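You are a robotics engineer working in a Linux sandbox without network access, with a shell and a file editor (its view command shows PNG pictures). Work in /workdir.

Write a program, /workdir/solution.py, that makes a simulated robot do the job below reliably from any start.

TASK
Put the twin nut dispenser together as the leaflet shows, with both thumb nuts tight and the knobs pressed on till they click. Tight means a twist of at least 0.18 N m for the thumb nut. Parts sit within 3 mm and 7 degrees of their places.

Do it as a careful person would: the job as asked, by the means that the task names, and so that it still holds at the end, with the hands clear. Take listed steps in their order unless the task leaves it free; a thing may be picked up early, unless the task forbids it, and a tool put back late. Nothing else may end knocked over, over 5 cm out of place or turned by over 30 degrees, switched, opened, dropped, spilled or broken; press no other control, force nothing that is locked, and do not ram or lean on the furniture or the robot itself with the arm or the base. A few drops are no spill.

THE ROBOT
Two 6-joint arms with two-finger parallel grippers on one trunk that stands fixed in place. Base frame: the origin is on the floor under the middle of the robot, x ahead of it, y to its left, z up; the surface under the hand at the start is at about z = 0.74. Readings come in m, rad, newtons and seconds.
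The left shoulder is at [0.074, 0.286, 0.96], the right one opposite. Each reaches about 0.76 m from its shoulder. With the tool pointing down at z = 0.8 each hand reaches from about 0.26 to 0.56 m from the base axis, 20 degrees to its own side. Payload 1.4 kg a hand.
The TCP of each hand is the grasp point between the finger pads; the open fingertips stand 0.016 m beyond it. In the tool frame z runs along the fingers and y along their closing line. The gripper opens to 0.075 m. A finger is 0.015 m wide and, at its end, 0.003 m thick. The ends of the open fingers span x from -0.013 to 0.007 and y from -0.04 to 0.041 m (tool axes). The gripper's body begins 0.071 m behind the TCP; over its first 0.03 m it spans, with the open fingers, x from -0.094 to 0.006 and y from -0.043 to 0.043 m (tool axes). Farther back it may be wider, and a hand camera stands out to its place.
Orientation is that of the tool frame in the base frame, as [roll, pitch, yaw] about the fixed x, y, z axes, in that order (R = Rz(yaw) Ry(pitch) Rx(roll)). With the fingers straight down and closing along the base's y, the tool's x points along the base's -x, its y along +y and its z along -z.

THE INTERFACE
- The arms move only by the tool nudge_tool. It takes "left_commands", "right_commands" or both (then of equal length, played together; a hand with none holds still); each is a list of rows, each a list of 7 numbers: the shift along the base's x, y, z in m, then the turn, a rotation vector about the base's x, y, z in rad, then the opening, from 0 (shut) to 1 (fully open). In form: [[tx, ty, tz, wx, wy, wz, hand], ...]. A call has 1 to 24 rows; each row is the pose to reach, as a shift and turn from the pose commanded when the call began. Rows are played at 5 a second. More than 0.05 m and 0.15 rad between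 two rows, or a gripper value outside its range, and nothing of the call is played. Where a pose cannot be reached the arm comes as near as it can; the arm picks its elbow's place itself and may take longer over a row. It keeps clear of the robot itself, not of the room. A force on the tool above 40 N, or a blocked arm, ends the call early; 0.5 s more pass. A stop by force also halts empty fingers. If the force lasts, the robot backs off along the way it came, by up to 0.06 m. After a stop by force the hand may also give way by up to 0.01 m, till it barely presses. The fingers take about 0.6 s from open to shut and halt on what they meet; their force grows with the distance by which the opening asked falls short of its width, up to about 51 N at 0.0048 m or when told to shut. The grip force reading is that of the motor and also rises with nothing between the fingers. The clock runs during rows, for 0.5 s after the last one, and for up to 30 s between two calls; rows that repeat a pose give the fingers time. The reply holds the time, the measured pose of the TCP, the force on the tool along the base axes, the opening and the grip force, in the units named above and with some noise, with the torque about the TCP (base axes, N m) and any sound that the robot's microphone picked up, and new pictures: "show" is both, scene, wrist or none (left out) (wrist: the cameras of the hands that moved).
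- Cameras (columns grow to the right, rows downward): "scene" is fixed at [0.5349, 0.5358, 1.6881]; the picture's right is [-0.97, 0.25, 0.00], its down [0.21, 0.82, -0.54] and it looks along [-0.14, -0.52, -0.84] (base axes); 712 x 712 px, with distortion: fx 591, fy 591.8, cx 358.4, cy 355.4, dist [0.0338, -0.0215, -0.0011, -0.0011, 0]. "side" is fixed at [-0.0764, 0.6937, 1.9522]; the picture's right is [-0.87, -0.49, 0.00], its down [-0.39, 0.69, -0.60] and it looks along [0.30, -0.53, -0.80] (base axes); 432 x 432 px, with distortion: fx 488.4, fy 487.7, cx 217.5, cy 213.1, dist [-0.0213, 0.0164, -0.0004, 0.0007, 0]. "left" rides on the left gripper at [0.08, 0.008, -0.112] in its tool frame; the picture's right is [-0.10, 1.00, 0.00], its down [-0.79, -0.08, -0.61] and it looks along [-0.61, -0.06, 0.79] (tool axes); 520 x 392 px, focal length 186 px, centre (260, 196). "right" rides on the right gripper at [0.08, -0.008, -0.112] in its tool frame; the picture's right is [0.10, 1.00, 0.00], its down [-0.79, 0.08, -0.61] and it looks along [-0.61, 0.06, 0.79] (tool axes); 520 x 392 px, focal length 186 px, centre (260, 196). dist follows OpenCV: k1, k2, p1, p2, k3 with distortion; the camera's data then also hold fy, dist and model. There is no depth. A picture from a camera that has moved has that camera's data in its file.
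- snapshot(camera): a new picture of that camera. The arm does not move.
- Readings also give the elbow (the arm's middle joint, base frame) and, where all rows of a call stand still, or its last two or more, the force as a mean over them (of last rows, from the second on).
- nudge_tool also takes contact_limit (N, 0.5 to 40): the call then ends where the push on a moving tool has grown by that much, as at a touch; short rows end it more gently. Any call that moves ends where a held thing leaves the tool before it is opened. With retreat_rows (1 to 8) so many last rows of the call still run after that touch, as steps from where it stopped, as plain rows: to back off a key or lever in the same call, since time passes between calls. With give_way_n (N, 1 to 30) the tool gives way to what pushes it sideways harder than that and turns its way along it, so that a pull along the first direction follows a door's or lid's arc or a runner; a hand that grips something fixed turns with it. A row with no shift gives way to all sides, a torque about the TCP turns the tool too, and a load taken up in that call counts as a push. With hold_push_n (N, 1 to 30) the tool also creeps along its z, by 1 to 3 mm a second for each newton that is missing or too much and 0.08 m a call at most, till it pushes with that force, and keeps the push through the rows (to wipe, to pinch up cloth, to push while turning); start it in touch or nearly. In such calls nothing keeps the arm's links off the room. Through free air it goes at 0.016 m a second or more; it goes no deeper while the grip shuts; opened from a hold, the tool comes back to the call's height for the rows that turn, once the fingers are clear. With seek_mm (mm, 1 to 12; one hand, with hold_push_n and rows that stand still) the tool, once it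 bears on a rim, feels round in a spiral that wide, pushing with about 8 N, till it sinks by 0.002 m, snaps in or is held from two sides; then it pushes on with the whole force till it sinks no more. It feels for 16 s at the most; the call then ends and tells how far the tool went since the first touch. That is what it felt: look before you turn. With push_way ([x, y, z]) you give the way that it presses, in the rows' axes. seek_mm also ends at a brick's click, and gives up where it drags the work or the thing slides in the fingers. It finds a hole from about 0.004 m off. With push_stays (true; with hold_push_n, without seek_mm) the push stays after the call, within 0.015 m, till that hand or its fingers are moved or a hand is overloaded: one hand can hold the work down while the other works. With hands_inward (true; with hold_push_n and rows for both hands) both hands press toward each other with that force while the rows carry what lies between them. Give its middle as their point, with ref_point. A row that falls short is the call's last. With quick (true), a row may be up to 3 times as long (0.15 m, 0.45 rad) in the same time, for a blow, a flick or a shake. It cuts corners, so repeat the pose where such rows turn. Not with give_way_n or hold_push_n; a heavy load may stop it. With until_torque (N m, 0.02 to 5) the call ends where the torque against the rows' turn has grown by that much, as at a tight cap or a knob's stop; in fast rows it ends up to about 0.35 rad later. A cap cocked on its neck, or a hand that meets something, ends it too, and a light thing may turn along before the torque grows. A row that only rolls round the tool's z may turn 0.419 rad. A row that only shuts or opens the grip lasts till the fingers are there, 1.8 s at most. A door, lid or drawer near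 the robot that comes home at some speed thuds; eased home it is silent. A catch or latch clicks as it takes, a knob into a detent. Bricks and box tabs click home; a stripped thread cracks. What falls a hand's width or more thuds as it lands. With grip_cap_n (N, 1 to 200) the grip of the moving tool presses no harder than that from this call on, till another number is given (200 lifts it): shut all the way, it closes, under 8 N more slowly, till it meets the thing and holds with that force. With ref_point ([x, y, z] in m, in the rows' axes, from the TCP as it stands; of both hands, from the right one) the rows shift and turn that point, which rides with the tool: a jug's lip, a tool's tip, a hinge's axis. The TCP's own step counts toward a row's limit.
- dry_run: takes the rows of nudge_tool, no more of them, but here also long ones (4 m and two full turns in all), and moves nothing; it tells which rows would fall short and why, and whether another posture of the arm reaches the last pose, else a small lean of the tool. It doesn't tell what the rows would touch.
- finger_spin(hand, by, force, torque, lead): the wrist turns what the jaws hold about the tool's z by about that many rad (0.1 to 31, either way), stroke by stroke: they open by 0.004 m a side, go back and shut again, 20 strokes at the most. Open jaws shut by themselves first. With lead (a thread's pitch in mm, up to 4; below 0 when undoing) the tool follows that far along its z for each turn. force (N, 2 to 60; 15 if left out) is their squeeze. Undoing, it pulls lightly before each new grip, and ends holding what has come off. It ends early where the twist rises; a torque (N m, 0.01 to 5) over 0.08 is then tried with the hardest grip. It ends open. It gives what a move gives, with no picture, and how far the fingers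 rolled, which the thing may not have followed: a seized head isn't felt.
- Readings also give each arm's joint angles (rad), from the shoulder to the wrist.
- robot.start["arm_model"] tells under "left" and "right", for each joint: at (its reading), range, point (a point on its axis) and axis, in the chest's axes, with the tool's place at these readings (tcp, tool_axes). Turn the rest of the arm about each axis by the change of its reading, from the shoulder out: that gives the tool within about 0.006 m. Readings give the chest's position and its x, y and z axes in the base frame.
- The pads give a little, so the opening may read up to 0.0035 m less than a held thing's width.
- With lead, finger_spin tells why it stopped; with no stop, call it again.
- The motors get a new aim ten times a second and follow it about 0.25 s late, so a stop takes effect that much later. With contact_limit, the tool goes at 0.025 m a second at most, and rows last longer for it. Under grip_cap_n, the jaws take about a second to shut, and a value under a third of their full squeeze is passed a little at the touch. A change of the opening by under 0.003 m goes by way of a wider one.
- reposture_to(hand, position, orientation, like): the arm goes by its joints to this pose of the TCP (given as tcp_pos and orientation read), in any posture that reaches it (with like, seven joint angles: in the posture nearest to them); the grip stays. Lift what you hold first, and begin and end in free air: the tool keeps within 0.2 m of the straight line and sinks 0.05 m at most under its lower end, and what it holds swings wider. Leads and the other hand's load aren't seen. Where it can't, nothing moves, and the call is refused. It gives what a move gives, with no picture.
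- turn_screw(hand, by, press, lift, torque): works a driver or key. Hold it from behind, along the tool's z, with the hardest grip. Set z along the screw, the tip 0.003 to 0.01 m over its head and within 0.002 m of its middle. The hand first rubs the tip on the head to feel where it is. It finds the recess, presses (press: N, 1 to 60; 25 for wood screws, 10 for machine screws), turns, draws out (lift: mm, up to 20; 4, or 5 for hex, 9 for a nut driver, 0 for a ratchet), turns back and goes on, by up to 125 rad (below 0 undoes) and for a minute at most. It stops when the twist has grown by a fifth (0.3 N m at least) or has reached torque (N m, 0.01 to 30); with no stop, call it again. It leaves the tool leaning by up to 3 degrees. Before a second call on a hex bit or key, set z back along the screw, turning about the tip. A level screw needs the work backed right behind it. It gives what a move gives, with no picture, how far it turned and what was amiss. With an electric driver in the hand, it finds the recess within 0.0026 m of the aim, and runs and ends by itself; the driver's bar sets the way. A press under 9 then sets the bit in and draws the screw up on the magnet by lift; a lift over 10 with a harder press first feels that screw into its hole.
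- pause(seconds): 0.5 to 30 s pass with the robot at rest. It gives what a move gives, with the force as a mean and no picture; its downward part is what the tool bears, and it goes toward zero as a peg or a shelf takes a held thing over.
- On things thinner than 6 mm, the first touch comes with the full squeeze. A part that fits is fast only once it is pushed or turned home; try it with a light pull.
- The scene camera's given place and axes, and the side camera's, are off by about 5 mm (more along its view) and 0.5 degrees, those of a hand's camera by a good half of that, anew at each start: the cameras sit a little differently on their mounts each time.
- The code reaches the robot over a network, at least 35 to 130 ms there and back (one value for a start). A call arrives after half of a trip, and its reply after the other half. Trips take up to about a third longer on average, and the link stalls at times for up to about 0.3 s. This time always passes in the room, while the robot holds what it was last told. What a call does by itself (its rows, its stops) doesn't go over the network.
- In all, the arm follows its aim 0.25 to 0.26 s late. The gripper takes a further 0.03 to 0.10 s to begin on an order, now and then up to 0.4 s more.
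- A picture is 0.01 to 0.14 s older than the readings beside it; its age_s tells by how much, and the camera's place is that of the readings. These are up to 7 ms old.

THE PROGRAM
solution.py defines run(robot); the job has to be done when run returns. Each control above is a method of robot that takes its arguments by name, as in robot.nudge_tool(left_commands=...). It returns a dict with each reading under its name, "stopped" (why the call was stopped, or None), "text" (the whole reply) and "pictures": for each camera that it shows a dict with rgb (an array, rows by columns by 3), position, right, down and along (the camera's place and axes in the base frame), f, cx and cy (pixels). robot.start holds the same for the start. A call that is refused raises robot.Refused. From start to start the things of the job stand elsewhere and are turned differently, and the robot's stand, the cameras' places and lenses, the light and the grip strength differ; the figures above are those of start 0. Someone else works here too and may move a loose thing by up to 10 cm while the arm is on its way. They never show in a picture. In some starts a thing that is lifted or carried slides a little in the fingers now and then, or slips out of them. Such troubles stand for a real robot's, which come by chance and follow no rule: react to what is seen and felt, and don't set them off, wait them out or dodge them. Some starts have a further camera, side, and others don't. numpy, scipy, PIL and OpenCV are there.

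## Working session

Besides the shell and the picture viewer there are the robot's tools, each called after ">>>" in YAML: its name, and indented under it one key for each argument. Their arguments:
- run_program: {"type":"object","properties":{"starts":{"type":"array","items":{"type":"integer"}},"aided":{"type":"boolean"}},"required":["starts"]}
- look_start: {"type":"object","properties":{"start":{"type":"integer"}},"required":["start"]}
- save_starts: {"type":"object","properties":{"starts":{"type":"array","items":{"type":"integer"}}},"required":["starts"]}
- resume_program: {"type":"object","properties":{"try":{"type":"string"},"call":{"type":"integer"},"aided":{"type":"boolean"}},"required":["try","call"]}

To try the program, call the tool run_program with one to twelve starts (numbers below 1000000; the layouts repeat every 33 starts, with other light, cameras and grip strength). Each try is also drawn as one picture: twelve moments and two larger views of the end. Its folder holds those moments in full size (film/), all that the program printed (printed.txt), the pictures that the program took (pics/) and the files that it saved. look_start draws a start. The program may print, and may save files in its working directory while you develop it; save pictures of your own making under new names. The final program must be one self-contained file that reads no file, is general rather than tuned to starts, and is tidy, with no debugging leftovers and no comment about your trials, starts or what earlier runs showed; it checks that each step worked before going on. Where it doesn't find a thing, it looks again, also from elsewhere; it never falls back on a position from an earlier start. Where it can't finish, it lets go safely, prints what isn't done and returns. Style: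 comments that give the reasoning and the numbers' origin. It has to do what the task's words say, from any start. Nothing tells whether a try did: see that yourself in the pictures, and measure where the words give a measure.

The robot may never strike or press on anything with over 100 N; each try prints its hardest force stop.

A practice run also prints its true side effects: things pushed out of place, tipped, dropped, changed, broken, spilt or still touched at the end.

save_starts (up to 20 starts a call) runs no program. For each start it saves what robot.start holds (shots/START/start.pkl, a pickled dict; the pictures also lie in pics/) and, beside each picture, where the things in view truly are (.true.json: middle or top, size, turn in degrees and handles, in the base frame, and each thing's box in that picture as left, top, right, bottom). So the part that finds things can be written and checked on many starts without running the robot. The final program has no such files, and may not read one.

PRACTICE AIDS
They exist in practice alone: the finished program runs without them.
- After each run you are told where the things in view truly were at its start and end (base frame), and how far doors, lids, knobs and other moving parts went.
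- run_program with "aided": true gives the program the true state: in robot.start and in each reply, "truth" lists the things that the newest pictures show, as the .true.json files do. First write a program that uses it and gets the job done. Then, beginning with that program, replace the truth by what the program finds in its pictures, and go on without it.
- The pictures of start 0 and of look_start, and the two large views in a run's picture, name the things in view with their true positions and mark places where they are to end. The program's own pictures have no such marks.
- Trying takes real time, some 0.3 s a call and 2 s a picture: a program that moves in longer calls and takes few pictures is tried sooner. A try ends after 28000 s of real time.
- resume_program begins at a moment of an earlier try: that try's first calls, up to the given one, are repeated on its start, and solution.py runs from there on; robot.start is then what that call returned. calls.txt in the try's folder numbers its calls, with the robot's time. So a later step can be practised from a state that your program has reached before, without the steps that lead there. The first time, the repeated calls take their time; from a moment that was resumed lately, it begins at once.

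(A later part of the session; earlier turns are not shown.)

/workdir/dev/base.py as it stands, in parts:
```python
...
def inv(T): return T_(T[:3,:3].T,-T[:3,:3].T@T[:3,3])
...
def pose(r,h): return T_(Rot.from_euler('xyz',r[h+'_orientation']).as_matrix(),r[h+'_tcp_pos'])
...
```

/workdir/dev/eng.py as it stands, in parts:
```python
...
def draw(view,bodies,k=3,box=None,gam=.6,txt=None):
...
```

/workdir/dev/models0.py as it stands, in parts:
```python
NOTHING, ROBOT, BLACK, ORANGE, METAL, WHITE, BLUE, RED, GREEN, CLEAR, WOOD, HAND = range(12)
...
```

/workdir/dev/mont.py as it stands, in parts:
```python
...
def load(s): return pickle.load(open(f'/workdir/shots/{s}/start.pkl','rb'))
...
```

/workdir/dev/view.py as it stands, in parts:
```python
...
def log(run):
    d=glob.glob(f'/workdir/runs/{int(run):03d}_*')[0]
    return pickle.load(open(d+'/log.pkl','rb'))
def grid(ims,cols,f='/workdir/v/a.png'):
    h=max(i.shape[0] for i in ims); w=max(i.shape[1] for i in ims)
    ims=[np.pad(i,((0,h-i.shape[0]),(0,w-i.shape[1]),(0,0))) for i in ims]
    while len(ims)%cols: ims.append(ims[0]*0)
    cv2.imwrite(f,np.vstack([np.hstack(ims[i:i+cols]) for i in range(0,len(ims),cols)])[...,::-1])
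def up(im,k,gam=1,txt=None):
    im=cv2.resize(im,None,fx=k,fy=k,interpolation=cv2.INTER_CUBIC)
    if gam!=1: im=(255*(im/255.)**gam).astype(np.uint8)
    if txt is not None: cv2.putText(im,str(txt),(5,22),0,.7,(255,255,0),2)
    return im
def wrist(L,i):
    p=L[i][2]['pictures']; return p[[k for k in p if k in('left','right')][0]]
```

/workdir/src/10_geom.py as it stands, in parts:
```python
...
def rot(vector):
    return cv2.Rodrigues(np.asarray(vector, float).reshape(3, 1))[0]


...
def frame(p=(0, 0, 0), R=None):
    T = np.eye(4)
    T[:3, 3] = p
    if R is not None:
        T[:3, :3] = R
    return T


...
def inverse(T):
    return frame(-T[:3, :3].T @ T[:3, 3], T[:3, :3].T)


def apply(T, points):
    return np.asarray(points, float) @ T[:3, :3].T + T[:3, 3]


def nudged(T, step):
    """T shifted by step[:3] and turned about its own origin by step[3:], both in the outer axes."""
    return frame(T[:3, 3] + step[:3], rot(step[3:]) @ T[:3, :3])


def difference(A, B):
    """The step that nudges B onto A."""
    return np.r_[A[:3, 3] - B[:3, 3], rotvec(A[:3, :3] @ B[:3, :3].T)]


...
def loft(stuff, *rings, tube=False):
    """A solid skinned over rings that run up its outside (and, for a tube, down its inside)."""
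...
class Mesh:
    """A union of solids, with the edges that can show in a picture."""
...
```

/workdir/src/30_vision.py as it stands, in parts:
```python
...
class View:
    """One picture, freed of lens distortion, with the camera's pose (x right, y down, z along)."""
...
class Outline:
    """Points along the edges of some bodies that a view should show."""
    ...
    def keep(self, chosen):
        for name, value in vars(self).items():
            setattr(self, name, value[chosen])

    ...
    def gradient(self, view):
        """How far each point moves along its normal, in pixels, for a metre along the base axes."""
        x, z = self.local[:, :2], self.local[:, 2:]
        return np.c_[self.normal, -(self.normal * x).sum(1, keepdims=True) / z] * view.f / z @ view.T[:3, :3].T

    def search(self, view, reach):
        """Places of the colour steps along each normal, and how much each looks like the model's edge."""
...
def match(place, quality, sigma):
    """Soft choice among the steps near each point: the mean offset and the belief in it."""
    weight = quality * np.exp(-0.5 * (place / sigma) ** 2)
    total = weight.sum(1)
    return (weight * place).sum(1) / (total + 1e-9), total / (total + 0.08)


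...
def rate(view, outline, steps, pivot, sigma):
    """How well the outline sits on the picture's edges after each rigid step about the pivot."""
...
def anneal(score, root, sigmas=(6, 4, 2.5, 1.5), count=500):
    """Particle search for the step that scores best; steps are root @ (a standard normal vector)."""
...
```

```bash
cd /workdir; cat dev/models0.py dev/eng.py dev/ba.py dev/armfit.py dev/view.py dev/truth.py dev/mont.py; cat dev/par1.json
```

```text
NOTHING, ROBOT, BLACK, ORANGE, METAL, WHITE, BLUE, RED, GREEN, CLEAR, WOOD, HAND = range(12)
SHADE=np.array([0,np.nan,-1,np.nan,np.nan,np.nan,np.nan,np.nan,np.nan,np.nan,np.nan,-1.])
P0={
'stand':dict(w=270,d=113,yc=-11.5,h=12,px=118,pw=22,pd0=72,pd1=52,ph=86,sr=3,sh=110,rx=48,ro=28.5,ri=23.5,rh=18,tx=48,ty=-57,tw=62,td=11,tiw=56,tid=5.5,th=22),
'plate':dict(w=262,d=54,h=10,px=118,hr=4,hx=48,hw=34,hd=34),
'cup':dict(r0=22,r1=27,h=42,t=2.5,fl=3),
'housing':dict(w=58,d=48,h=63,z0=20,sw=32,sd=32,t=4,c=1.5,cz=3,nw=9,nz=45.5,nw1=16,nz1=58,fl=23,hw=26,hd=26),
'hopper':dict(w=86,d=55,h=108,w0=65,z0=6,z1=39,t=2.5),
'lid':dict(w=88,d=57,z0=8,z1=12,pw=76,pd=46,hw=34,hd=12,h=28),
'wheel':dict(r=20,t=2.4,hub=6,y0=-18.5,y1=18.5,sr=4,s0=-45,s1=27),
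'nut':dict(r=12.5,h=16,c=2,hr=3.3,rc=2),
'knob':dict(r=14.5,h=18,c=2,rc=2),
'ticket':dict(w=54,t=4,h=42),
'rack':dict(w=160,d=36,h=18,g=7,z=8),
}
class A:
    def __init__(s,d): s.__dict__.update(d)
ALONG_X=frame(R=np.array([[0,0,1],[1,0,0],[0,1,0.]]))   # ring (u,v,z) -> (z,u,v)
ALONG_Y=turned([-np.pi/2,0,0])
def build(name,p):
    p=A(p)
    if name=='stand':
        S=[loft(BLACK,rectangle(p.w,p.d,0,0,p.yc),rectangle(p.w,p.d,p.h,0,p.yc))]
        for s in(-1,1):
            S+=[loft(ORANGE,rectangle(p.pw,p.pd0,p.h,s*p.px),rectangle(p.pw,p.pd1,p.ph,s*p.px)),
                loft(METAL,circle(p.sr,p.ph,s*p.px,n=16),circle(p.sr,p.sh,s*p.px,n=16)),
                loft(BLACK,*[circle(r,z,s*p.rx) for r,z in((p.ro,p.h),(p.ro,p.rh),(p.ri,p.rh),(p.ri,p.h))],tube=True),
                loft(BLACK,*[rectangle(w,d,z,s*p.tx,p.ty) for w,d,z in((p.tw,p.td,p.h),(p.tw,p.td,p.th),(p.tiw,p.tid,p.th),(p.tiw,p.tid,p.h))],tube=True)]
    if name=='plate':
        S=[]; m=85
        for s in(-1,1):
            S+=[loft(METAL,rectangle(m,p.d,0,s*m/2),rectangle(m,p.d,p.h,s*m/2),rectangle(p.hw,p.hd,p.h,s*p.hx),rectangle(p.hw,p.hd,0,s*p.hx),tube=True),
                loft(METAL,*[rectangle(p.w/2-m,p.d,z,s*(p.w/2+m)/2,n=16) for z in(0,p.h)],*[circle(p.hr,z,s*p.px,n=16) for z in(p.h,0)],tube=True)]
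    if name=='cup':
        S=[loft(WHITE,*[circle(r,z,n=32) for r,z in((p.r0,0),(p.r1,p.h),(p.r1-p.t,p.h),(p.r0-p.t,p.fl))])]
    if name=='housing':
        S=[loft(BLACK,rectangle(p.sw,p.sd,0),rectangle(p.sw,p.sd,p.z0),rectangle(p.w,p.d,p.z0),rectangle(p.w,p.d,p.fl),rectangle(p.hw,p.hd,p.fl),rectangle(p.hw,p.hd,0),tube=True)]
        prof=[(-p.w/2,p.h-p.cz),(-p.w/2+p.c,p.h),(-p.nw1/2,p.h),(-p.nw/2,p.nz1),(-p.nw/2+.01,p.nz)]
        prof+=[(-x,z) for x,z in prof[::-1]]
        for s in(-1,1):
            S.append(placed(loft(BLACK,*[rectangle(p.t,z-p.fl,x,s*(p.d-p.t)/2,(z+p.fl)/2) for x,z in prof]),ALONG_X))
            x=s*(p.w-p.t)/2
            S.append(loft(BLACK,rectangle(p.t,p.d-2*p.t,p.fl,x),rectangle(p.t,p.d-2*p.t,p.h-p.cz,x),rectangle(p.t-p.c,p.d-2*p.t,p.h,x-s*p.c/2)))
    if name=='hopper':
        R=[(p.w0,0),(p.w0,p.z0),(p.w,p.z1),(p.w,p.h)]
        S=[loft(CLEAR,*[rectangle(w,p.d,z) for w,z in R],rectangle(p.w-2*p.t,p.d-2*p.t,p.h))]
    if name=='lid':
        S=[loft(RED,rectangle(p.pw,p.pd,0),rectangle(p.pw,p.pd,p.z0),rectangle(p.w,p.d,p.z0),rectangle(p.w,p.d,p.z1),rectangle(p.hw,p.hd,p.z1),rectangle(p.hw,p.hd,p.h))]
    if name=='wheel':
        S=[loft(WHITE,circle(p.sr,p.s0,n=16),circle(p.sr,p.y0,n=16)),loft(WHITE,circle(p.sr,p.y1,n=16),circle(p.sr,p.s1,n=16)),loft(BLUE,circle(p.hub,p.y0,n=18),circle(p.hub,p.y1,n=18))]
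        S+=[placed(loft(BLUE,rectangle(2*p.r,p.t,p.y0),rectangle(2*p.r,p.t,p.y1)),turned([0,0,k*np.pi/3])) for k in range(3)]
        S=[placed(s,ALONG_Y) for s in S]
    if name=='nut':
        S=[loft(BLACK,*[circle(r,z) for r,z in((p.r-p.rc,0),(p.r,p.c),(p.r,p.h-p.c),(p.r-p.rc,p.h),(p.hr,p.h),(p.hr,0))],tube=True)]
    if name=='knob':
        S=[loft(ORANGE,*[circle(r,z) for r,z in((p.r-p.rc,0),(p.r,p.c),(p.r,p.h-p.c),(p.r-p.rc,p.h))])]
    if name=='ticket':
        S=[loft(RED,rectangle(p.w,p.t,0),rectangle(p.w,p.t,p.h))]
    if name=='rack':
        S=[loft(WOOD,rectangle(p.w,p.d,0),rectangle(p.w,p.d,p.z))]+[loft(WOOD,*[rectangle(p.w,(p.d-p.g)/2,z,0,s*(p.d+p.g)/4) for z in(p.z,p.h)]) for s in(-1,1)]
    return Mesh(*S)
import sys; sys.path.insert(0,'/workdir/dev')
for f in('src/10_geom.py','dev/models0.py','src/30_vision.py'): exec(compile(open('/workdir/'+f).read(),f,'exec'))
from view import *
from truth import truth
import json,os,copy
np.set_printoptions(precision=3,suppress=True,linewidth=170)
PAR=copy.deepcopy(P0)
if os.path.exists('/workdir/dev/par.json'):
    for k,v in json.load(open('/workdir/dev/par.json')).items(): PAR[k].update({a:b for a,b in v.items() if a in PAR[k]})
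KIND={'dispenser stand':'stand','bridge plate':'plate','catch cup':'cup','wheel housing':'housing','paddle wheel':'wheel','hopper':'hopper','red hopper lid':'lid','green hopper lid':'lid','red price ticket':'ticket','green price ticket':'ticket','thumb nut':'nut','wheel knob':'knob'}
def true_bodies(T):
    out=[]
    for t in T:
        k=KIND[t['name']]; x,y,z=t['centre']; yaw=t['yaw']*DEG
        if k=='stand':
            if yaw>0: yaw-=np.pi
            P=planar(x,y,.74,yaw)@frame((0,-PAR['stand']['yc']*MM,0))
        elif k=='wheel': P=planar(x,y,z,yaw)@frame((0,-(PAR[k]['s0']+PAR[k]['s1'])/2*MM,0))
        else: P=planar(x,y,t['foot_top_z'][0],yaw)
        out.append([k,P])
    return out
def draw(view,bodies,k=3,box=None,gam=.6,txt=None):
    o=Outline(view,bodies,spacing=2)
    im=up(view.rgb,k,gam)
    for p in o.pixel: cv2.circle(im,tuple(np.round(((p+.5)*k-.5)*4).astype(int)),3,(255,0,255),-1,shift=2)
    if box is not None: im=im[int(box[1]*k):int(box[3]*k),int(box[0]*k):int(box[2]*k)]
    im=im.copy()
    if txt is not None: cv2.putText(im,str(txt),(5,22),0,.7,(255,255,0),2)
    return im
from eng import *
def cam_root(view,sp=0.006,sr=3*DEG):
    return np.diag([sp]*3+[sr]*3)
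def coarse_cam(v,bodies,sp=0.006,sr=2.5*DEG,back=0.06):
    for it in range(2):
        o=Outline(v,bodies,spacing=6)
        if len(o.weight)<5: return
        o.weight=o.weight*np.where(o.clear,.5,1)*np.where((o.sides==NOTHING).any(1),1,.5)
        piv=apply(v.T,[0,0.03,back])
        st=anneal(lambda s,sg: rate(v,o,s,piv,sg),np.diag([sp]*3+[sr]*3)*(1 if it==0 else .4),sigmas=(6,4,2.5,1.5) if it==0 else (2.5,1.5))
        W=frame(piv+st[:3],rot(st[3:]))@frame(-piv)
        v.T=inverse(W)@v.T
def ba(groups,free,sigmas=(3,2,1.5,1,1),par=PAR,body_sd=(.0006,.5*DEG),verbose=True,cam_sd=(.02,.1),psd=3):
    """groups: list of (views, bodies[kind,T,T0,sd6]); free: list of (kind,param)"""
    for sg in sigmas:
        M={k:build(k,par[k]) for k in par}
        dV={}
        for j,(k,n) in enumerate(free):
            p=dict(par[k]); p[n]+=1e-3; dV[j]=(build(k,p).points-M[k].points)/1e-3
        N=len(free); off=[]
        for vs,bs in groups: off.append(N); N+=6*len(vs)+6*len(bs)
        H=np.zeros((N,N)); g=np.zeros(N); res=[]
        for (vs,bs),o0 in zip(groups,off):
            bodies=[(M[b[0]],b[1]) for b in bs]; ob=o0+6*len(vs)
            for i,v in enumerate(vs):
                o=Outline(v,bodies,spacing=2)
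                a=slice(o0+6*i,o0+6*i+6); W=np.diag(1/np.repeat(cam_sd,3)**2); H[a,a]+=W; g[a]+=W@difference(v.told,v.T)
                if len(o.t)<3: continue
                r,w=match(*o.search(v,int(np.ceil(2.5*sg))),sg); w=w*o.weight/2/(0.5**2)/3
                G=o.gradient(v)
                cols=np.r_[np.arange(len(free)),np.arange(o0+6*i,o0+6*i+6),np.arange(ob,ob+6*len(bs))]
                J=np.zeros((len(r),len(cols))); nf=len(free)
                J[:,nf:nf+6]=-np.c_[G,np.cross(o.world-v.T[:3,3],G)]
                for bi,b in enumerate(bs):
                    m=o.body==bi
                    if not m.any(): continue
                    J[m,nf+6+6*bi:nf+12+6*bi]=np.c_[G[m],np.cross(o.world[m]-b[1][:3,3],G[m])]
                    e=M[b[0]].edges[o.edge[m]]; t=o.t[m][:,None]
                    for j,(k,n) in enumerate(free):
                        if k==b[0]: J[m,j]=(((dV[j][e[:,0]]*(1-t)+dV[j][e[:,1]]*t)@b[1][:3,:3].T)*G[m]).sum(1)
                H[np.ix_(cols,cols)]+=J.T@(J*w[:,None]); g[cols]+=J.T@(w*r); res.append((np.sqrt((w*r*r).sum()/(w.sum()+1e-9)),(w/(o.weight/2/.25/3)).mean()))
            for bi,b in enumerate(bs):
                a=slice(ob+6*bi,ob+6*bi+6); W=np.diag(1/np.array(b[3])**2); H[a,a]+=W; g[a]+=W@difference(b[2],b[1])
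        for j,(k,n) in enumerate(free): H[j,j]+=1/psd**2; g[j]+=(P0[k][n]-par[k][n])/psd**2
        x=np.linalg.solve(H,g)
        for j,(k,n) in enumerate(free): par[k][n]=round(float(par[k][n]+x[j]),2)
        for (vs,bs),o0 in zip(groups,off):
            for i,v in enumerate(vs): v.T=nudged(v.T,x[o0+6*i:o0+6*i+6])
            for bi,b in enumerate(bs): b[1]=nudged(b[1],x[o0+6*len(vs)+6*bi:][:6])
        if verbose: print('sigma',sg,np.mean(res,0))
    if free:
        sd=np.sqrt(np.diag(np.linalg.inv(H))[:len(free)])
        for k in dict.fromkeys(k for k,n in free): print(k,' '.join(f'{n}={par[k][n]}±{sd[j]:.2f}' for j,(kk,n) in enumerate(free) if kk==k))
    return res
SD=[.0006,.0006,.0001,.002,.002,.5*DEG]
def mk(B): return [[k,T.copy(),T.copy(),SD] for k,T in B]
def finger_block(v,width=.075):
    # crude: mask the fingers in picture space by a mesh in front of the camera
    polys=[[(213,165),(203,172),(120,245),(60,392),(205,392)],[(303,174),(318,180),(390,255),(440,392),(298,392)],[(60,290),(440,290),(440,392),(60,392)]]
    S=[]
    for p in polys:
        r=v.rays(np.array(p,float)); 
        if np.cross(r[1]-r[0],r[2]-r[1])[2]<0: r=r[::-1]
        S.append(loft(ROBOT,r*10,r*11))
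    return Mesh(*S)
class WV(View):
    def __init__(s,p):
        super().__init__(p); s.fm=finger_block(s)
    @property
    def blockers(s): return [(s.fm,s.T)]
    @blockers.setter
    def blockers(s,v): pass
import pickle, numpy as np
from base import *
from view import log
from scipy.optimize import least_squares
np.set_printoptions(precision=2,suppress=True,linewidth=190)
C=pickle.load(open('c5.pkl','rb')); LL={5:log(5),6:log(6)}
data=[]
for (run,i),(T,told) in C.items():
    r=LL[run][i][2]; h=[k for k in r['pictures'] if k in('left','right')][0]
    if h!='right' or (run==6 and i in(6,12,14,2,3)): continue
    Tt=pose(r,h); data.append((ik(h,Tt)[0],inv(Tt)@told,T))
def lever(q):
    a1=q[1]; a2=q[1]+q[2]-np.pi/2; a3=a2+q[3]-np.pi/2
    r1=.264*np.sin(a1); r2=.245*np.cos(a2)+.06*np.sin(a2); r3=-.12*np.sin(a3)
    return np.array([r1+.6*(r2+.5*r3),r2+.6*r3,r3])
def X(x): return T_(rv(x[3:]),x[:3])
def model(x,q,M,use):
    x=x*use; dq=x[6:12].copy(); dq[1:4]+=x[12:15]*lever(q); dq+=x[21:27]*(q-[0,.6,1.5,1,1.57,0])
    return T_(p=[.06,-.3,.96])@X(x[:6])@T_(p=[-.06,.3,-.96])@fk('right',q+dq)@M@X(x[15:21])
def res(x,use):
    o=[]
    for q,M,T in data:
        P=model(x,q,M,use); o+=[(T[:3,3]-P[:3,3])/.001,lg(T[:3,:3]@P[:3,:3].T)/.004]
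    return np.r_[np.concatenate(o),x/np.r_[[.02]*3,[.03]*3,[.1]*6,[.2]*3,[.003]*3,[.005]*3,[.05]*6]]
for name,idx in [('off+cam',[*range(6,12),*range(15,21)]),('+flex',range(6,21)),('+flex+baset',[0,1,2,*range(6,21)]),('noflex+baset',[0,1,2,*range(6,12),*range(15,21)]),('+base',range(21)),('gain',range(6,27)),('all',range(27))]:
    use=np.zeros(27); use[list(idx)]=1
    s=least_squares(res,np.zeros(27),args=(use,),loss='soft_l1'); r=s.fun[:-27].reshape(-1,6); x=s.x
    print(name,'rms mm',np.sqrt((r[:,:3]**2).mean(0)),'deg',np.sqrt((r[:,3:]**2).mean(0))*.004/D)
    print('   base',x[:3]*1e3,x[3:6]/D,'off',x[6:12]/D,'flex',x[12:15],'cam',x[15:18]*1e3,x[18:21]/D,'gain',x[21:])
import pickle,cv2,numpy as np,sys,glob
def log(run):
    d=glob.glob(f'/workdir/runs/{int(run):03d}_*')[0]
    return pickle.load(open(d+'/log.pkl','rb'))
def grid(ims,cols,f='/workdir/v/a.png'):
    h=max(i.shape[0] for i in ims); w=max(i.shape[1] for i in ims)
    ims=[np.pad(i,((0,h-i.shape[0]),(0,w-i.shape[1]),(0,0))) for i in ims]
    while len(ims)%cols: ims.append(ims[0]*0)
    cv2.imwrite(f,np.vstack([np.hstack(ims[i:i+cols]) for i in range(0,len(ims),cols)])[...,::-1])
def up(im,k,gam=1,txt=None):
    im=cv2.resize(im,None,fx=k,fy=k,interpolation=cv2.INTER_CUBIC)
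    if gam!=1: im=(255*(im/255.)**gam).astype(np.uint8)
    if txt is not None: cv2.putText(im,str(txt),(5,22),0,.7,(255,255,0),2)
    return im
def wrist(L,i):
    p=L[i][2]['pictures']; return p[[k for k in p if k in('left','right')][0]]
import json, glob, numpy as np
def truth(s):
    out=[]
    for f in glob.glob(f'/workdir/shots/{s}/pics/*.true.json'):
        for t in json.load(open(f))['things']:
            if not any(o['name']==t['name'] and o['centre']==t['centre'] for o in out): out.append(t)
    return out
if __name__=='__main__':
    from collections import defaultdict
    D=defaultdict(list)
    for s in range(33):
        T=truth(s)
        for t in T: D[t['name']].append((s,*t['centre'],t['yaw'],t['tilt'],*t['size']))
        print(s,len(T),end='; ')
    print()
    for n,v in D.items():
        v=np.array(v)
        print(n,len(v),'x',v[:,1].min(),v[:,1].max(),'y',v[:,2].min(),v[:,2].max(),'|y|min',abs(v[:,2]).min(),'z',v[:,3].min(),v[:,3].max(),'yaw',v[:,4].min(),v[:,4].max(),'tilt',set(v[:,5]),set(map(tuple,v[:,6:].tolist())))
    for n in ['dispenser stand','bridge plate','red price ticket','green price ticket','wheel housing','paddle wheel']:
        print(n,[(int(a[0]),a[1],a[2],a[4]) for a in D[n]])
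import pickle, numpy as np, cv2, sys
def load(s): return pickle.load(open(f'/workdir/shots/{s}/start.pkl','rb'))
if __name__=='__main__':
    for b in range(0,33,6):
        ims=[]
        for s in range(b,min(b+6,33)):
            im=load(s)['pictures']['scene']['rgb']
            im=cv2.resize(im,(640,640),interpolation=cv2.INTER_AREA).copy()
            cv2.putText(im,str(s),(10,30),0,1,(255,255,0),2)
            ims.append(im)
        while len(ims)<6: ims.append(ims[0]*0)
        m=np.vstack([np.hstack(ims[:3]),np.hstack(ims[3:])])
        cv2.imwrite(f'/workdir/v/m{b}.png',m[...,::-1])
    for s in range(33):
        d=load(s); p=d['pictures']
        print(s,list(p),p['scene']['rgb'].shape,p['scene']['position'],p['scene']['f'],p['left']['rgb'].shape,p['left']['f'],d['left_tcp_pos'],d['right_tcp_pos'],d['chest position'])
{"stand": {"w": 270, "d": 113, "yc": -11.84, "h": 12.5, "px": 118.83, "pw": 21.84, "pd0": 72.24, "pd1": 52.43, "ph": 85.33, "sr": 2.68, "sh": 107.21, "rx": 48.42, "ro": 27.7, "ri": 23.78, "rh": 19.65, "tx": 48.27, "ty": -57.42, "tw": 60.4, "td": 11.02, "tiw": 57.34, "tid": 6.83, "th": 22.5}, "plate": {"w": 262, "d": 54, "h": 10, "px": 118.49, "hr": 3.8, "hx": 48.16, "hw": 33.6, "hd": 33.93}, "cup": {"r0": 22.2, "r1": 27.24, "h": 41.56, "t": 2.17, "fl": 4.34}, "housing": {"w": 58.16, "d": 47.62, "h": 63.01, "z0": 22.85, "sw": 29.62, "sd": 31.05, "t": 3.92, "c": 1.37, "cz": 2.18, "nw": 8.94, "nz": 45.64, "nw1": 15.64, "nz1": 57.24, "fl": 26.8, "hw": 26.02, "hd": 25.98}, "hopper": {"w": 85.88, "d": 55.63, "h": 108.17, "w0": 65.46, "z0": 7.71, "z1": 38.81, "t": 2.5}, "lid": {"w": 88.33, "d": 56.97, "z0": 11.12, "z1": 11.24, "pw": 74.73, "pd": 45.81, "hw": 33.92, "hd": 12.11, "h": 26.81}, "wheel": {"r": 19.89, "t": 2.06, "hub": 4.09, "y0": -19.38, "y1":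 17.79, "sr": 3.89, "s0": -44.84, "s1": 26.71}, "nut": {"r": 12.82, "h": 15.87, "c": 2.64, "hr": 3.04, "rc": 2.45}, "knob": {"r": 14.73, "h": 17.85, "c": 2.01, "rc": 1.88}, "ticket": {"w": 54, "t": 4, "h": 42}, "rack": {"w": 160, "d": 36, "h": 18, "g": 7, "z": 8}}
```

View /workdir/start0/pics/000_scene.png

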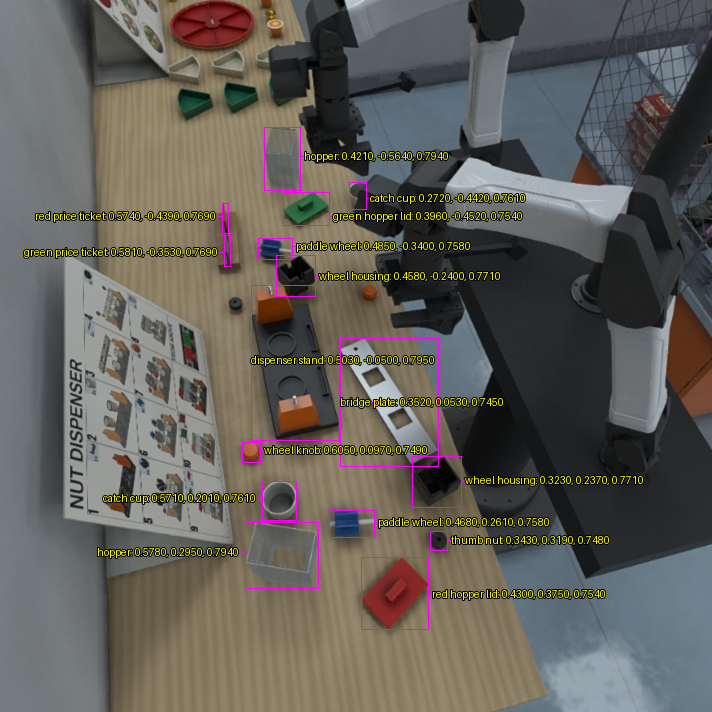

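```bash
cd /workdir/dev; python -c "
from eng import *
L=log(9)
ims=[up(wrist(L,i)['rgb'],1.6,.45,i) for i in (7,10,12)]+[up(wrist(L,i)['rgb'],1.6,.45,i) for i in (15,)]
grid(ims,2)
for i in range(6,23): print(i,L[i][0],list(L[i][2].get('pictures',{})),L[i][2].get('right_width'),L[i][2].get('right_orientation'))
"
```

```text
6 nudge_tool [] 0.0749 [-3.135, 0.333, 2.794]
7 nudge_tool ['right', 'left'] 0.0749 [-3.136, 0.358, 2.791]
8 nudge_tool ['right', 'left'] 0.0559 [-3.136, 0.358, 2.791]
9 nudge_tool ['right', 'left'] 0.0379 [-3.136, 0.358, 2.791]
10 nudge_tool ['right', 'left'] 0.019 [-3.137, 0.356, 2.791]
11 nudge_tool ['right', 'left'] 0.0079 [-3.137, 0.356, 2.791]
12 nudge_tool ['right', 'left'] 0.0 [-3.137, 0.356, 2.791]
13 nudge_tool [] 0.03 [-3.142, 0.012, 3.138]
14 nudge_tool ['right', 'left'] 0.03 [3.129, 0.005, -3.126]
15 nudge_tool ['right', 'left'] 0.03 [-3.124, -0.018, 2.639]
16 nudge_tool ['right', 'left'] 0.03 [-3.121, -0.009, 2.115]
17 nudge_tool ['right', 'left'] 0.0749 [-3.123, -0.003, 1.846]
18 nudge_tool ['right', 'left'] 0.03 [3.133, 0.009, -2.632]
19 nudge_tool ['right', 'left'] 0.03 [3.138, 0.014, -2.113]
20 nudge_tool ['right', 'left'] 0.03 [3.122, -0.009, -1.594]
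21 nudge_tool ['right', 'left'] 0.03 [3.122, 0.002, -1.066]
22 nudge_tool ['right', 'left'] 0.0749 [3.122, 0.002, -1.061]
```

View /workdir/v/a.png

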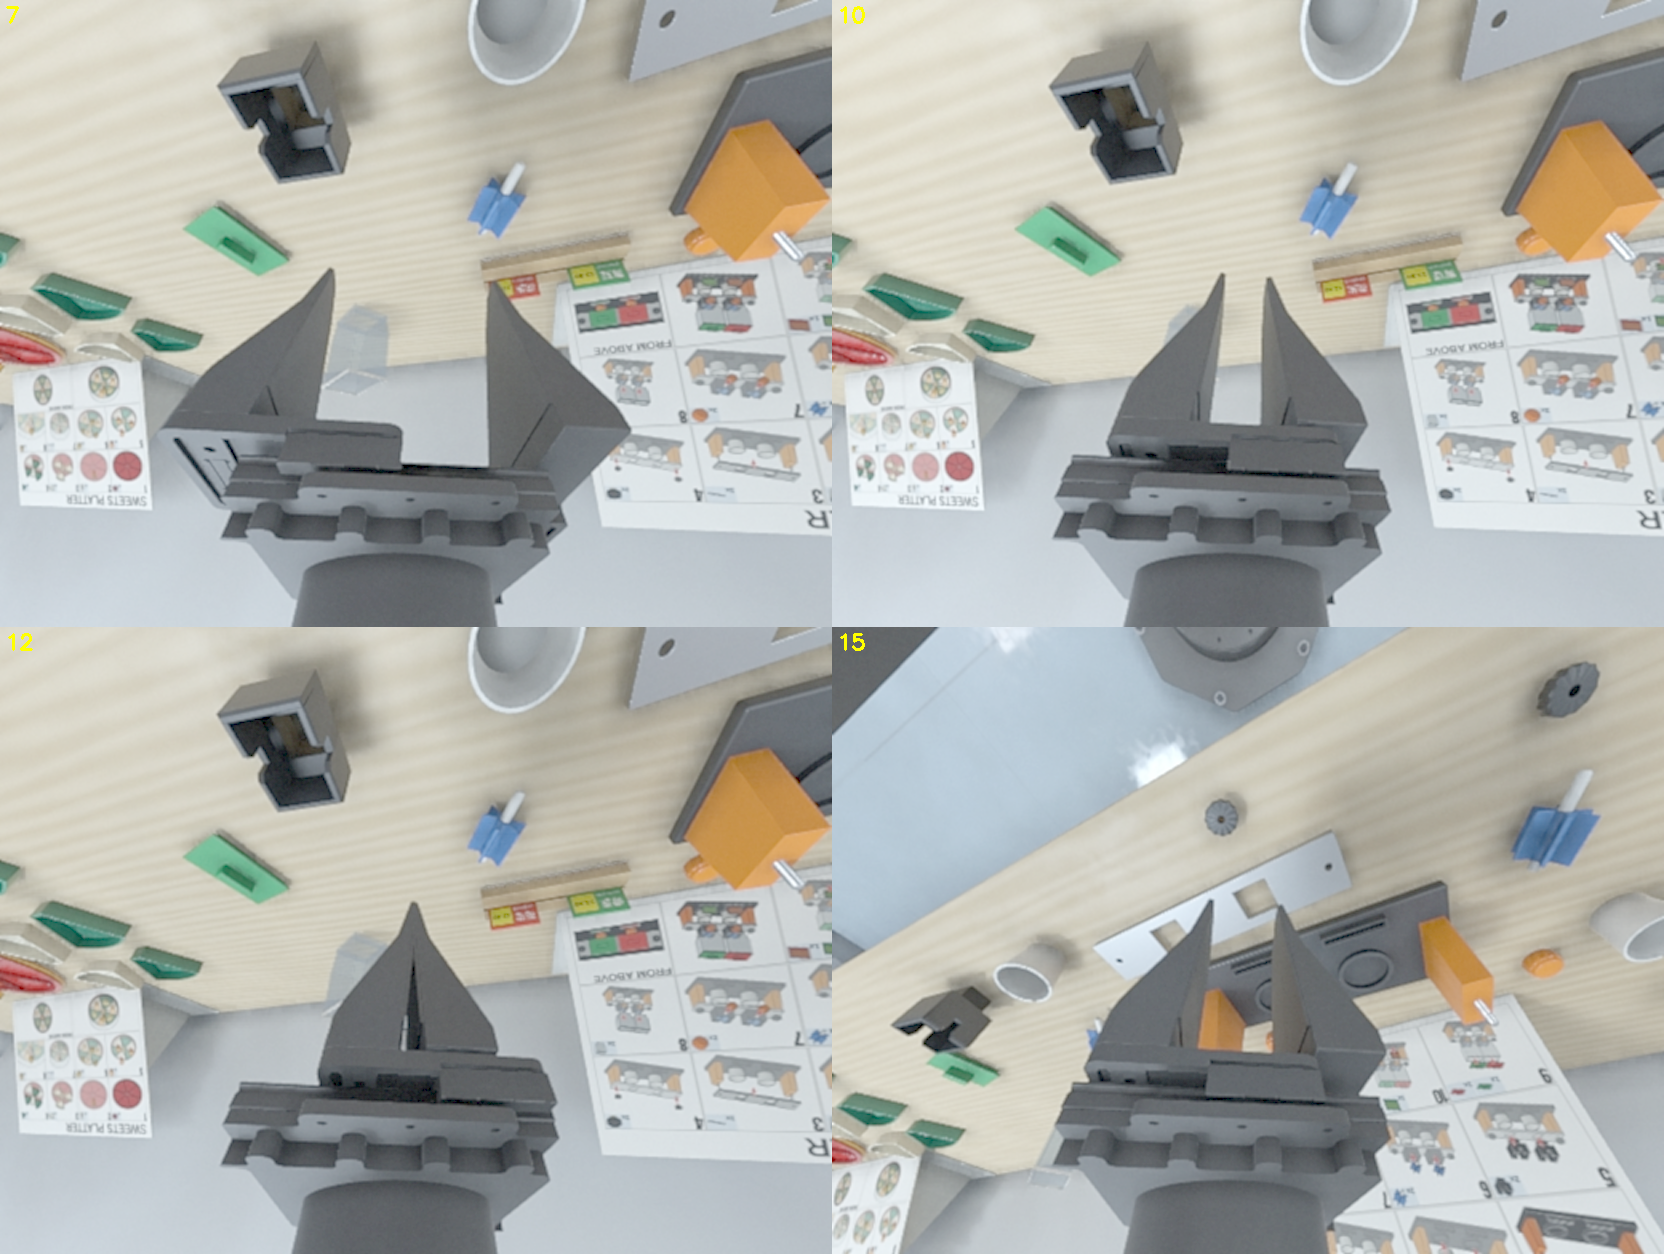

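```bash
cd /workdir/dev; cat > fingerfit.py <<'E'
from eng import *
from base import pose
from mont import load
import sys
Z=[-70,-50,-25,-12,-4,6,16]
def finger(p):
    # p: rows xa, xb, yi, yo ; finger on +y side, inner face at y=yi
    R=[np.array([[xa,yi,z],[xa,yo,z],[xb,yo,z],[xb,yi,z]]) for z,(xa,xb,yi,yo) in zip(Z[:-1]+[p[-1]],p[:-1].reshape(-1,4))]
    return R
def meshes(p):
    R=finger(p); a=Mesh(loft(HAND,*R)); b=Mesh(loft(HAND,*[(r*[1,-1,1])[::-1] for r in R])); return a,b
p=np.array([[6,-90,1.5,28],[6,-62,1.2,23],[6,-33,.8,14],[6,-22,.5,8],[6,-15,.3,5.5],[6,-10,0,4],[5,-3,0,2.5]],float).ravel(); p=np.r_[p,16]; p0=p.copy()
L=log(9); G=[]
def item(r,h):
    v=View(r['pictures'][h]); v.told=inverse(pose(r,h))@v.told; v.T=v.told.copy(); return v,r[h+'_width']
G.append([item(L[i][2],'right') for i in range(7,12)]+[item(L[i][2],'right') for i in (14,17,20,22)])
G.append([item(L[i][2],'left') for i in (7,14)])
for s in range(33):
    for h in('left','right'): G.append([item(load(s),h)])
def bodies(M,w): return [(M[0],frame((0,w/2,0))),(M[1],frame((0,-w/2,0)))]
def outl(v,B):
    o=Outline(v,B,spacing=2); o.keep((o.sides==NOTHING).any(1)&(apply(inverse(B[0][1]),o.world)[:,2]>-.062)); return o
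M=meshes(p)
for g in G:
    v,w=g[0]; o=outl(v,bodies(M,w))
    st=anneal(lambda s,sg: rate(v,o,s,v.T[:3,3],sg),np.diag([.003]*3+[.005]*3),count=200)
    T=inverse(frame(v.T[:3,3]+st[:3],rot(st[3:]))@frame(-v.T[:3,3]))@v.T
    for v,w in g: v.T=T.copy()
for sg in (3,3,2,2,1.5,1.5,1,1,1):
    M=meshes(p); n=len(p); dV=[]
    for j in range(n):
        q=p.copy(); q[j]+=1e-3; dV.append([(a.points-b.points)/1e-3 for a,b in zip(meshes(q),M)])
    N=n+6*len(G); H=np.zeros((N,N)); b=np.zeros(N); rs=[]
    for gi,g in enumerate(G):
        a=slice(n+6*gi,n+6*gi+6); W=np.diag(1/np.repeat([.002,.004],3)**2); H[a,a]+=W; b[a]+=W@difference(g[0][0].told,g[0][0].T)
        for v,w in g:
            o=outl(v,bodies(M,w)); r,wt=match(*o.search(v,int(np.ceil(2.5*sg))),sg); rs.append((np.sqrt((wt*r*r).sum()/wt.sum()),wt.mean())); wt=wt*o.weight/2/.25/3
            Gr=o.gradient(v); J=np.zeros((len(r),n+6)); J[:,n:]=-np.c_[Gr,np.cross(o.world-v.T[:3,3],Gr)]
            for k in(0,1):
                m=o.body==k; e=M[k].edges[o.edge[m]]; t=o.t[m][:,None]
                for j in range(n): J[m,j]=((dV[j][k][e[:,0]]*(1-t)+dV[j][k][e[:,1]]*t)*Gr[m]).sum(1)
            c=np.r_[np.arange(n),np.arange(a.start,a.stop)]; H[np.ix_(c,c)]+=J.T@(J*wt[:,None]); b[c]+=J.T@(wt*r)
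    H[:n,:n]+=np.eye(n)/2**2; b[:n]+=(p0-p)/2**2
    x=np.linalg.solve(H,b); p+=x[:n]
    for gi,g in enumerate(G):
        for v,w in g: v.T=nudged(v.T,x[n+6*gi:][:6])
    print(sg,np.mean(rs,0))
print(np.c_[Z,p[:-1].reshape(-1,4),np.sqrt(np.diag(np.linalg.inv(H))[:n-1]).reshape(-1,4)].round(1),p[-1])
D_=np.array([difference(g[0][0].T,g[0][0].told) for g in G]); print('mount sd',D_.std(0)*[1e3,1e3,1e3,57,57,57],'mean',D_.mean(0)*[1e3,1e3,1e3,57,57,57])
print(G[0][0][0].told,G[1][0][0].told)
M=meshes(p); grid([draw(v,bodies(M,w),3,(90,150,430,290),.45) for v,w in (G[0][0],G[0][3],G[2][0],G[5][0])],1)
E
python fingerfit.py
```

```text
bash:  1952 Killed                     python fingerfit.py
```

View /workdir/v/a.png

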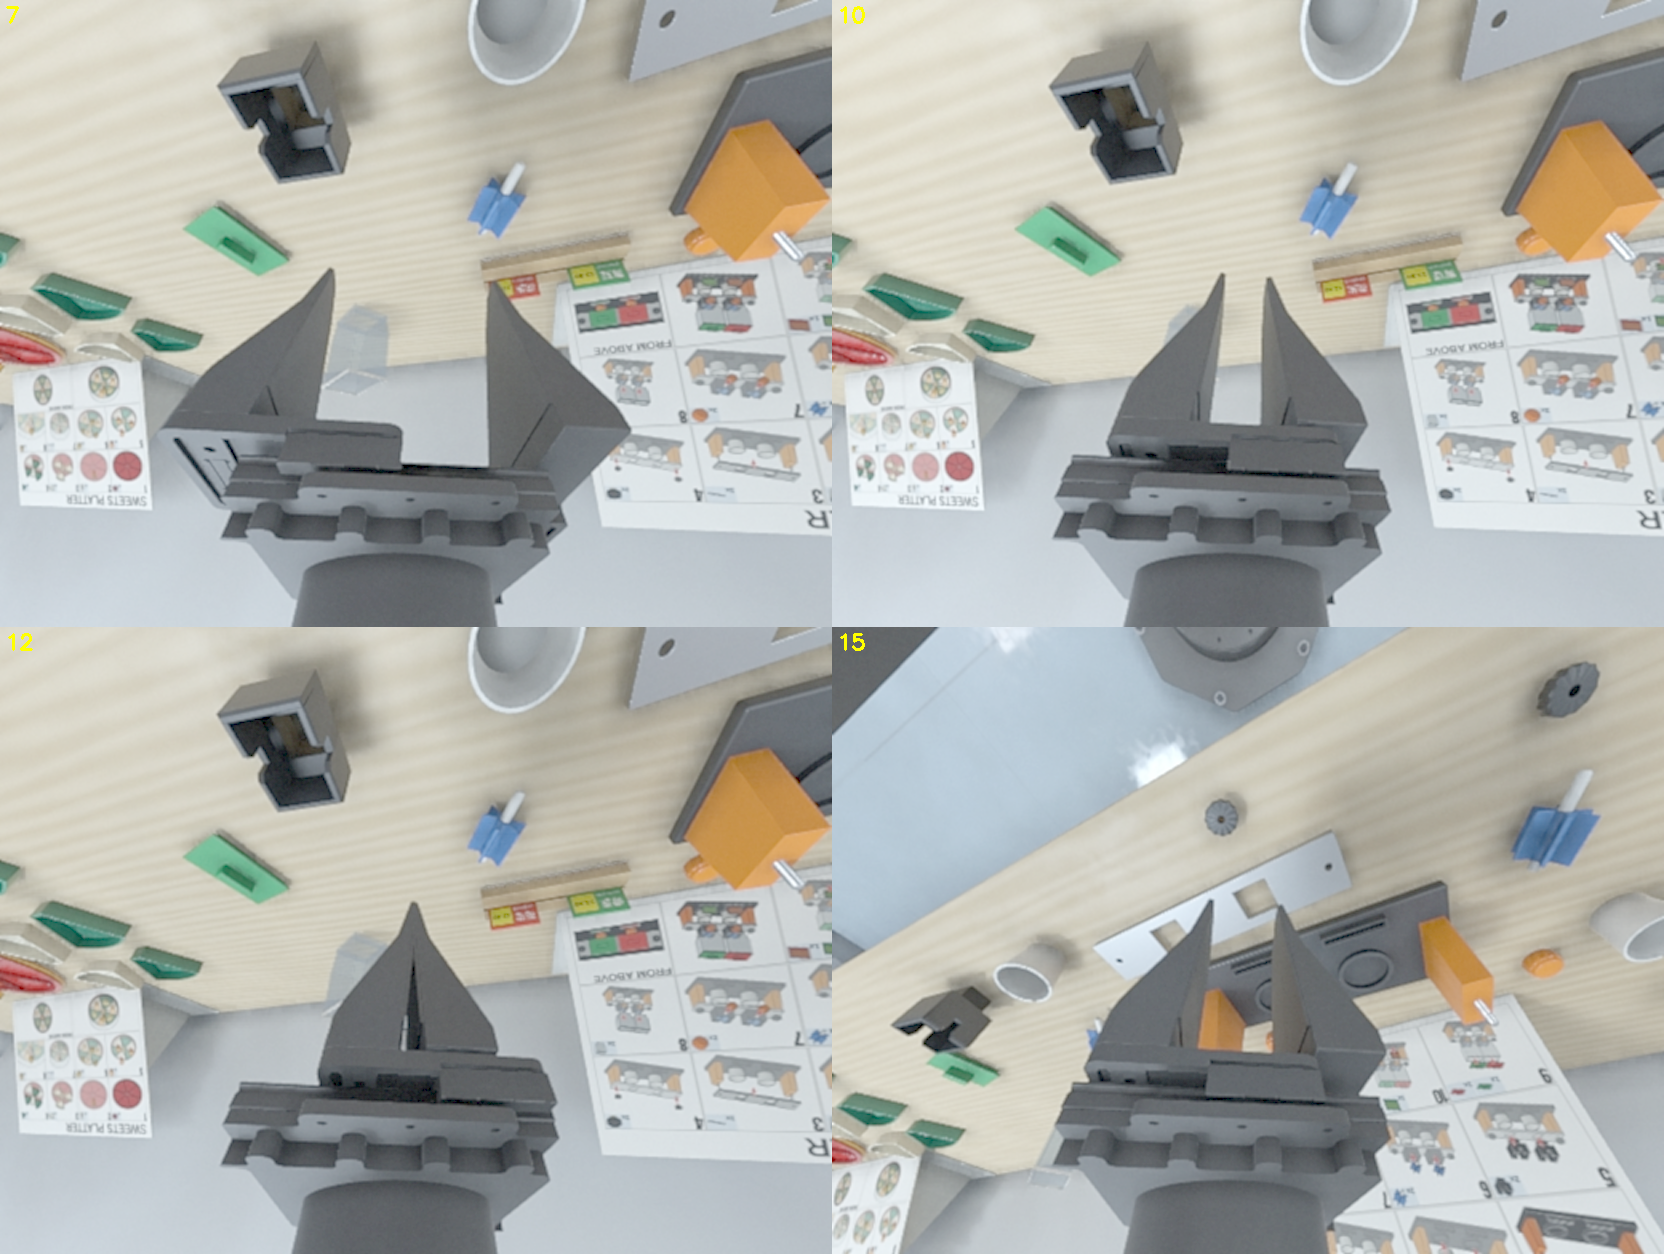

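```bash
cd /workdir/dev; sed -i 's/^    for v,w in g: v.T=T.copy()/    del v.distances,v.closeness\n    for v,w in g: v.T=T.copy()/' fingerfit.py; python fingerfit.py
```

```text
3 [1.0868 0.7918]
3 [0.8077 0.7932]
2 [0.5836 0.7721]
2 [0.5567 0.7731]
1.5 [0.47   0.7582]
1.5 [0.4629 0.7572]
1 [0.3766 0.7347]
1 [0.3618 0.734 ]
1 [0.3567 0.7333]
[[-70.   14.2 -87.7   5.   18.5   0.3   1.4   0.3   0.2]
 [-50.    5.9 -62.6   3.   23.9   0.3   0.7   0.1   0.1]
 [-25.    5.1 -41.7   2.   14.3   0.3   0.5   0.1   0.2]
 [-12.    6.1 -28.9   1.    7.7   0.3   0.6   0.1   0.2]
 [ -4.    6.  -21.3   0.3   6.2   0.4   0.6   0.1   0.2]
 [  6.    6.4 -12.9   0.1   4.1   0.4   0.6   0.1   0.3]
 [ 16.    6.4  -4.1   0.    2.5   0.3   0.4   0.1   0.1]] 14.35564525573956
mount sd [2.7515 1.1936 2.5991 0.2681 0.1371 0.1939] mean [ 0.2212  0.357   0.273  -0.0369  0.0122 -0.0396]
[[ 0.0974 -0.7872 -0.609   0.0801]
 [ 0.9952  0.0767  0.06   -0.0077]
 [-0.0006 -0.6119  0.7909 -0.1116]
 [ 0.      0.      0.      1.    ]] [[-0.0977 -0.7871 -0.6091  0.0796]
 [ 0.9952 -0.0777 -0.0593  0.0083]
 [-0.0007 -0.612   0.7909 -0.1113]
 [ 0.      0.      0.      1.    ]]
```

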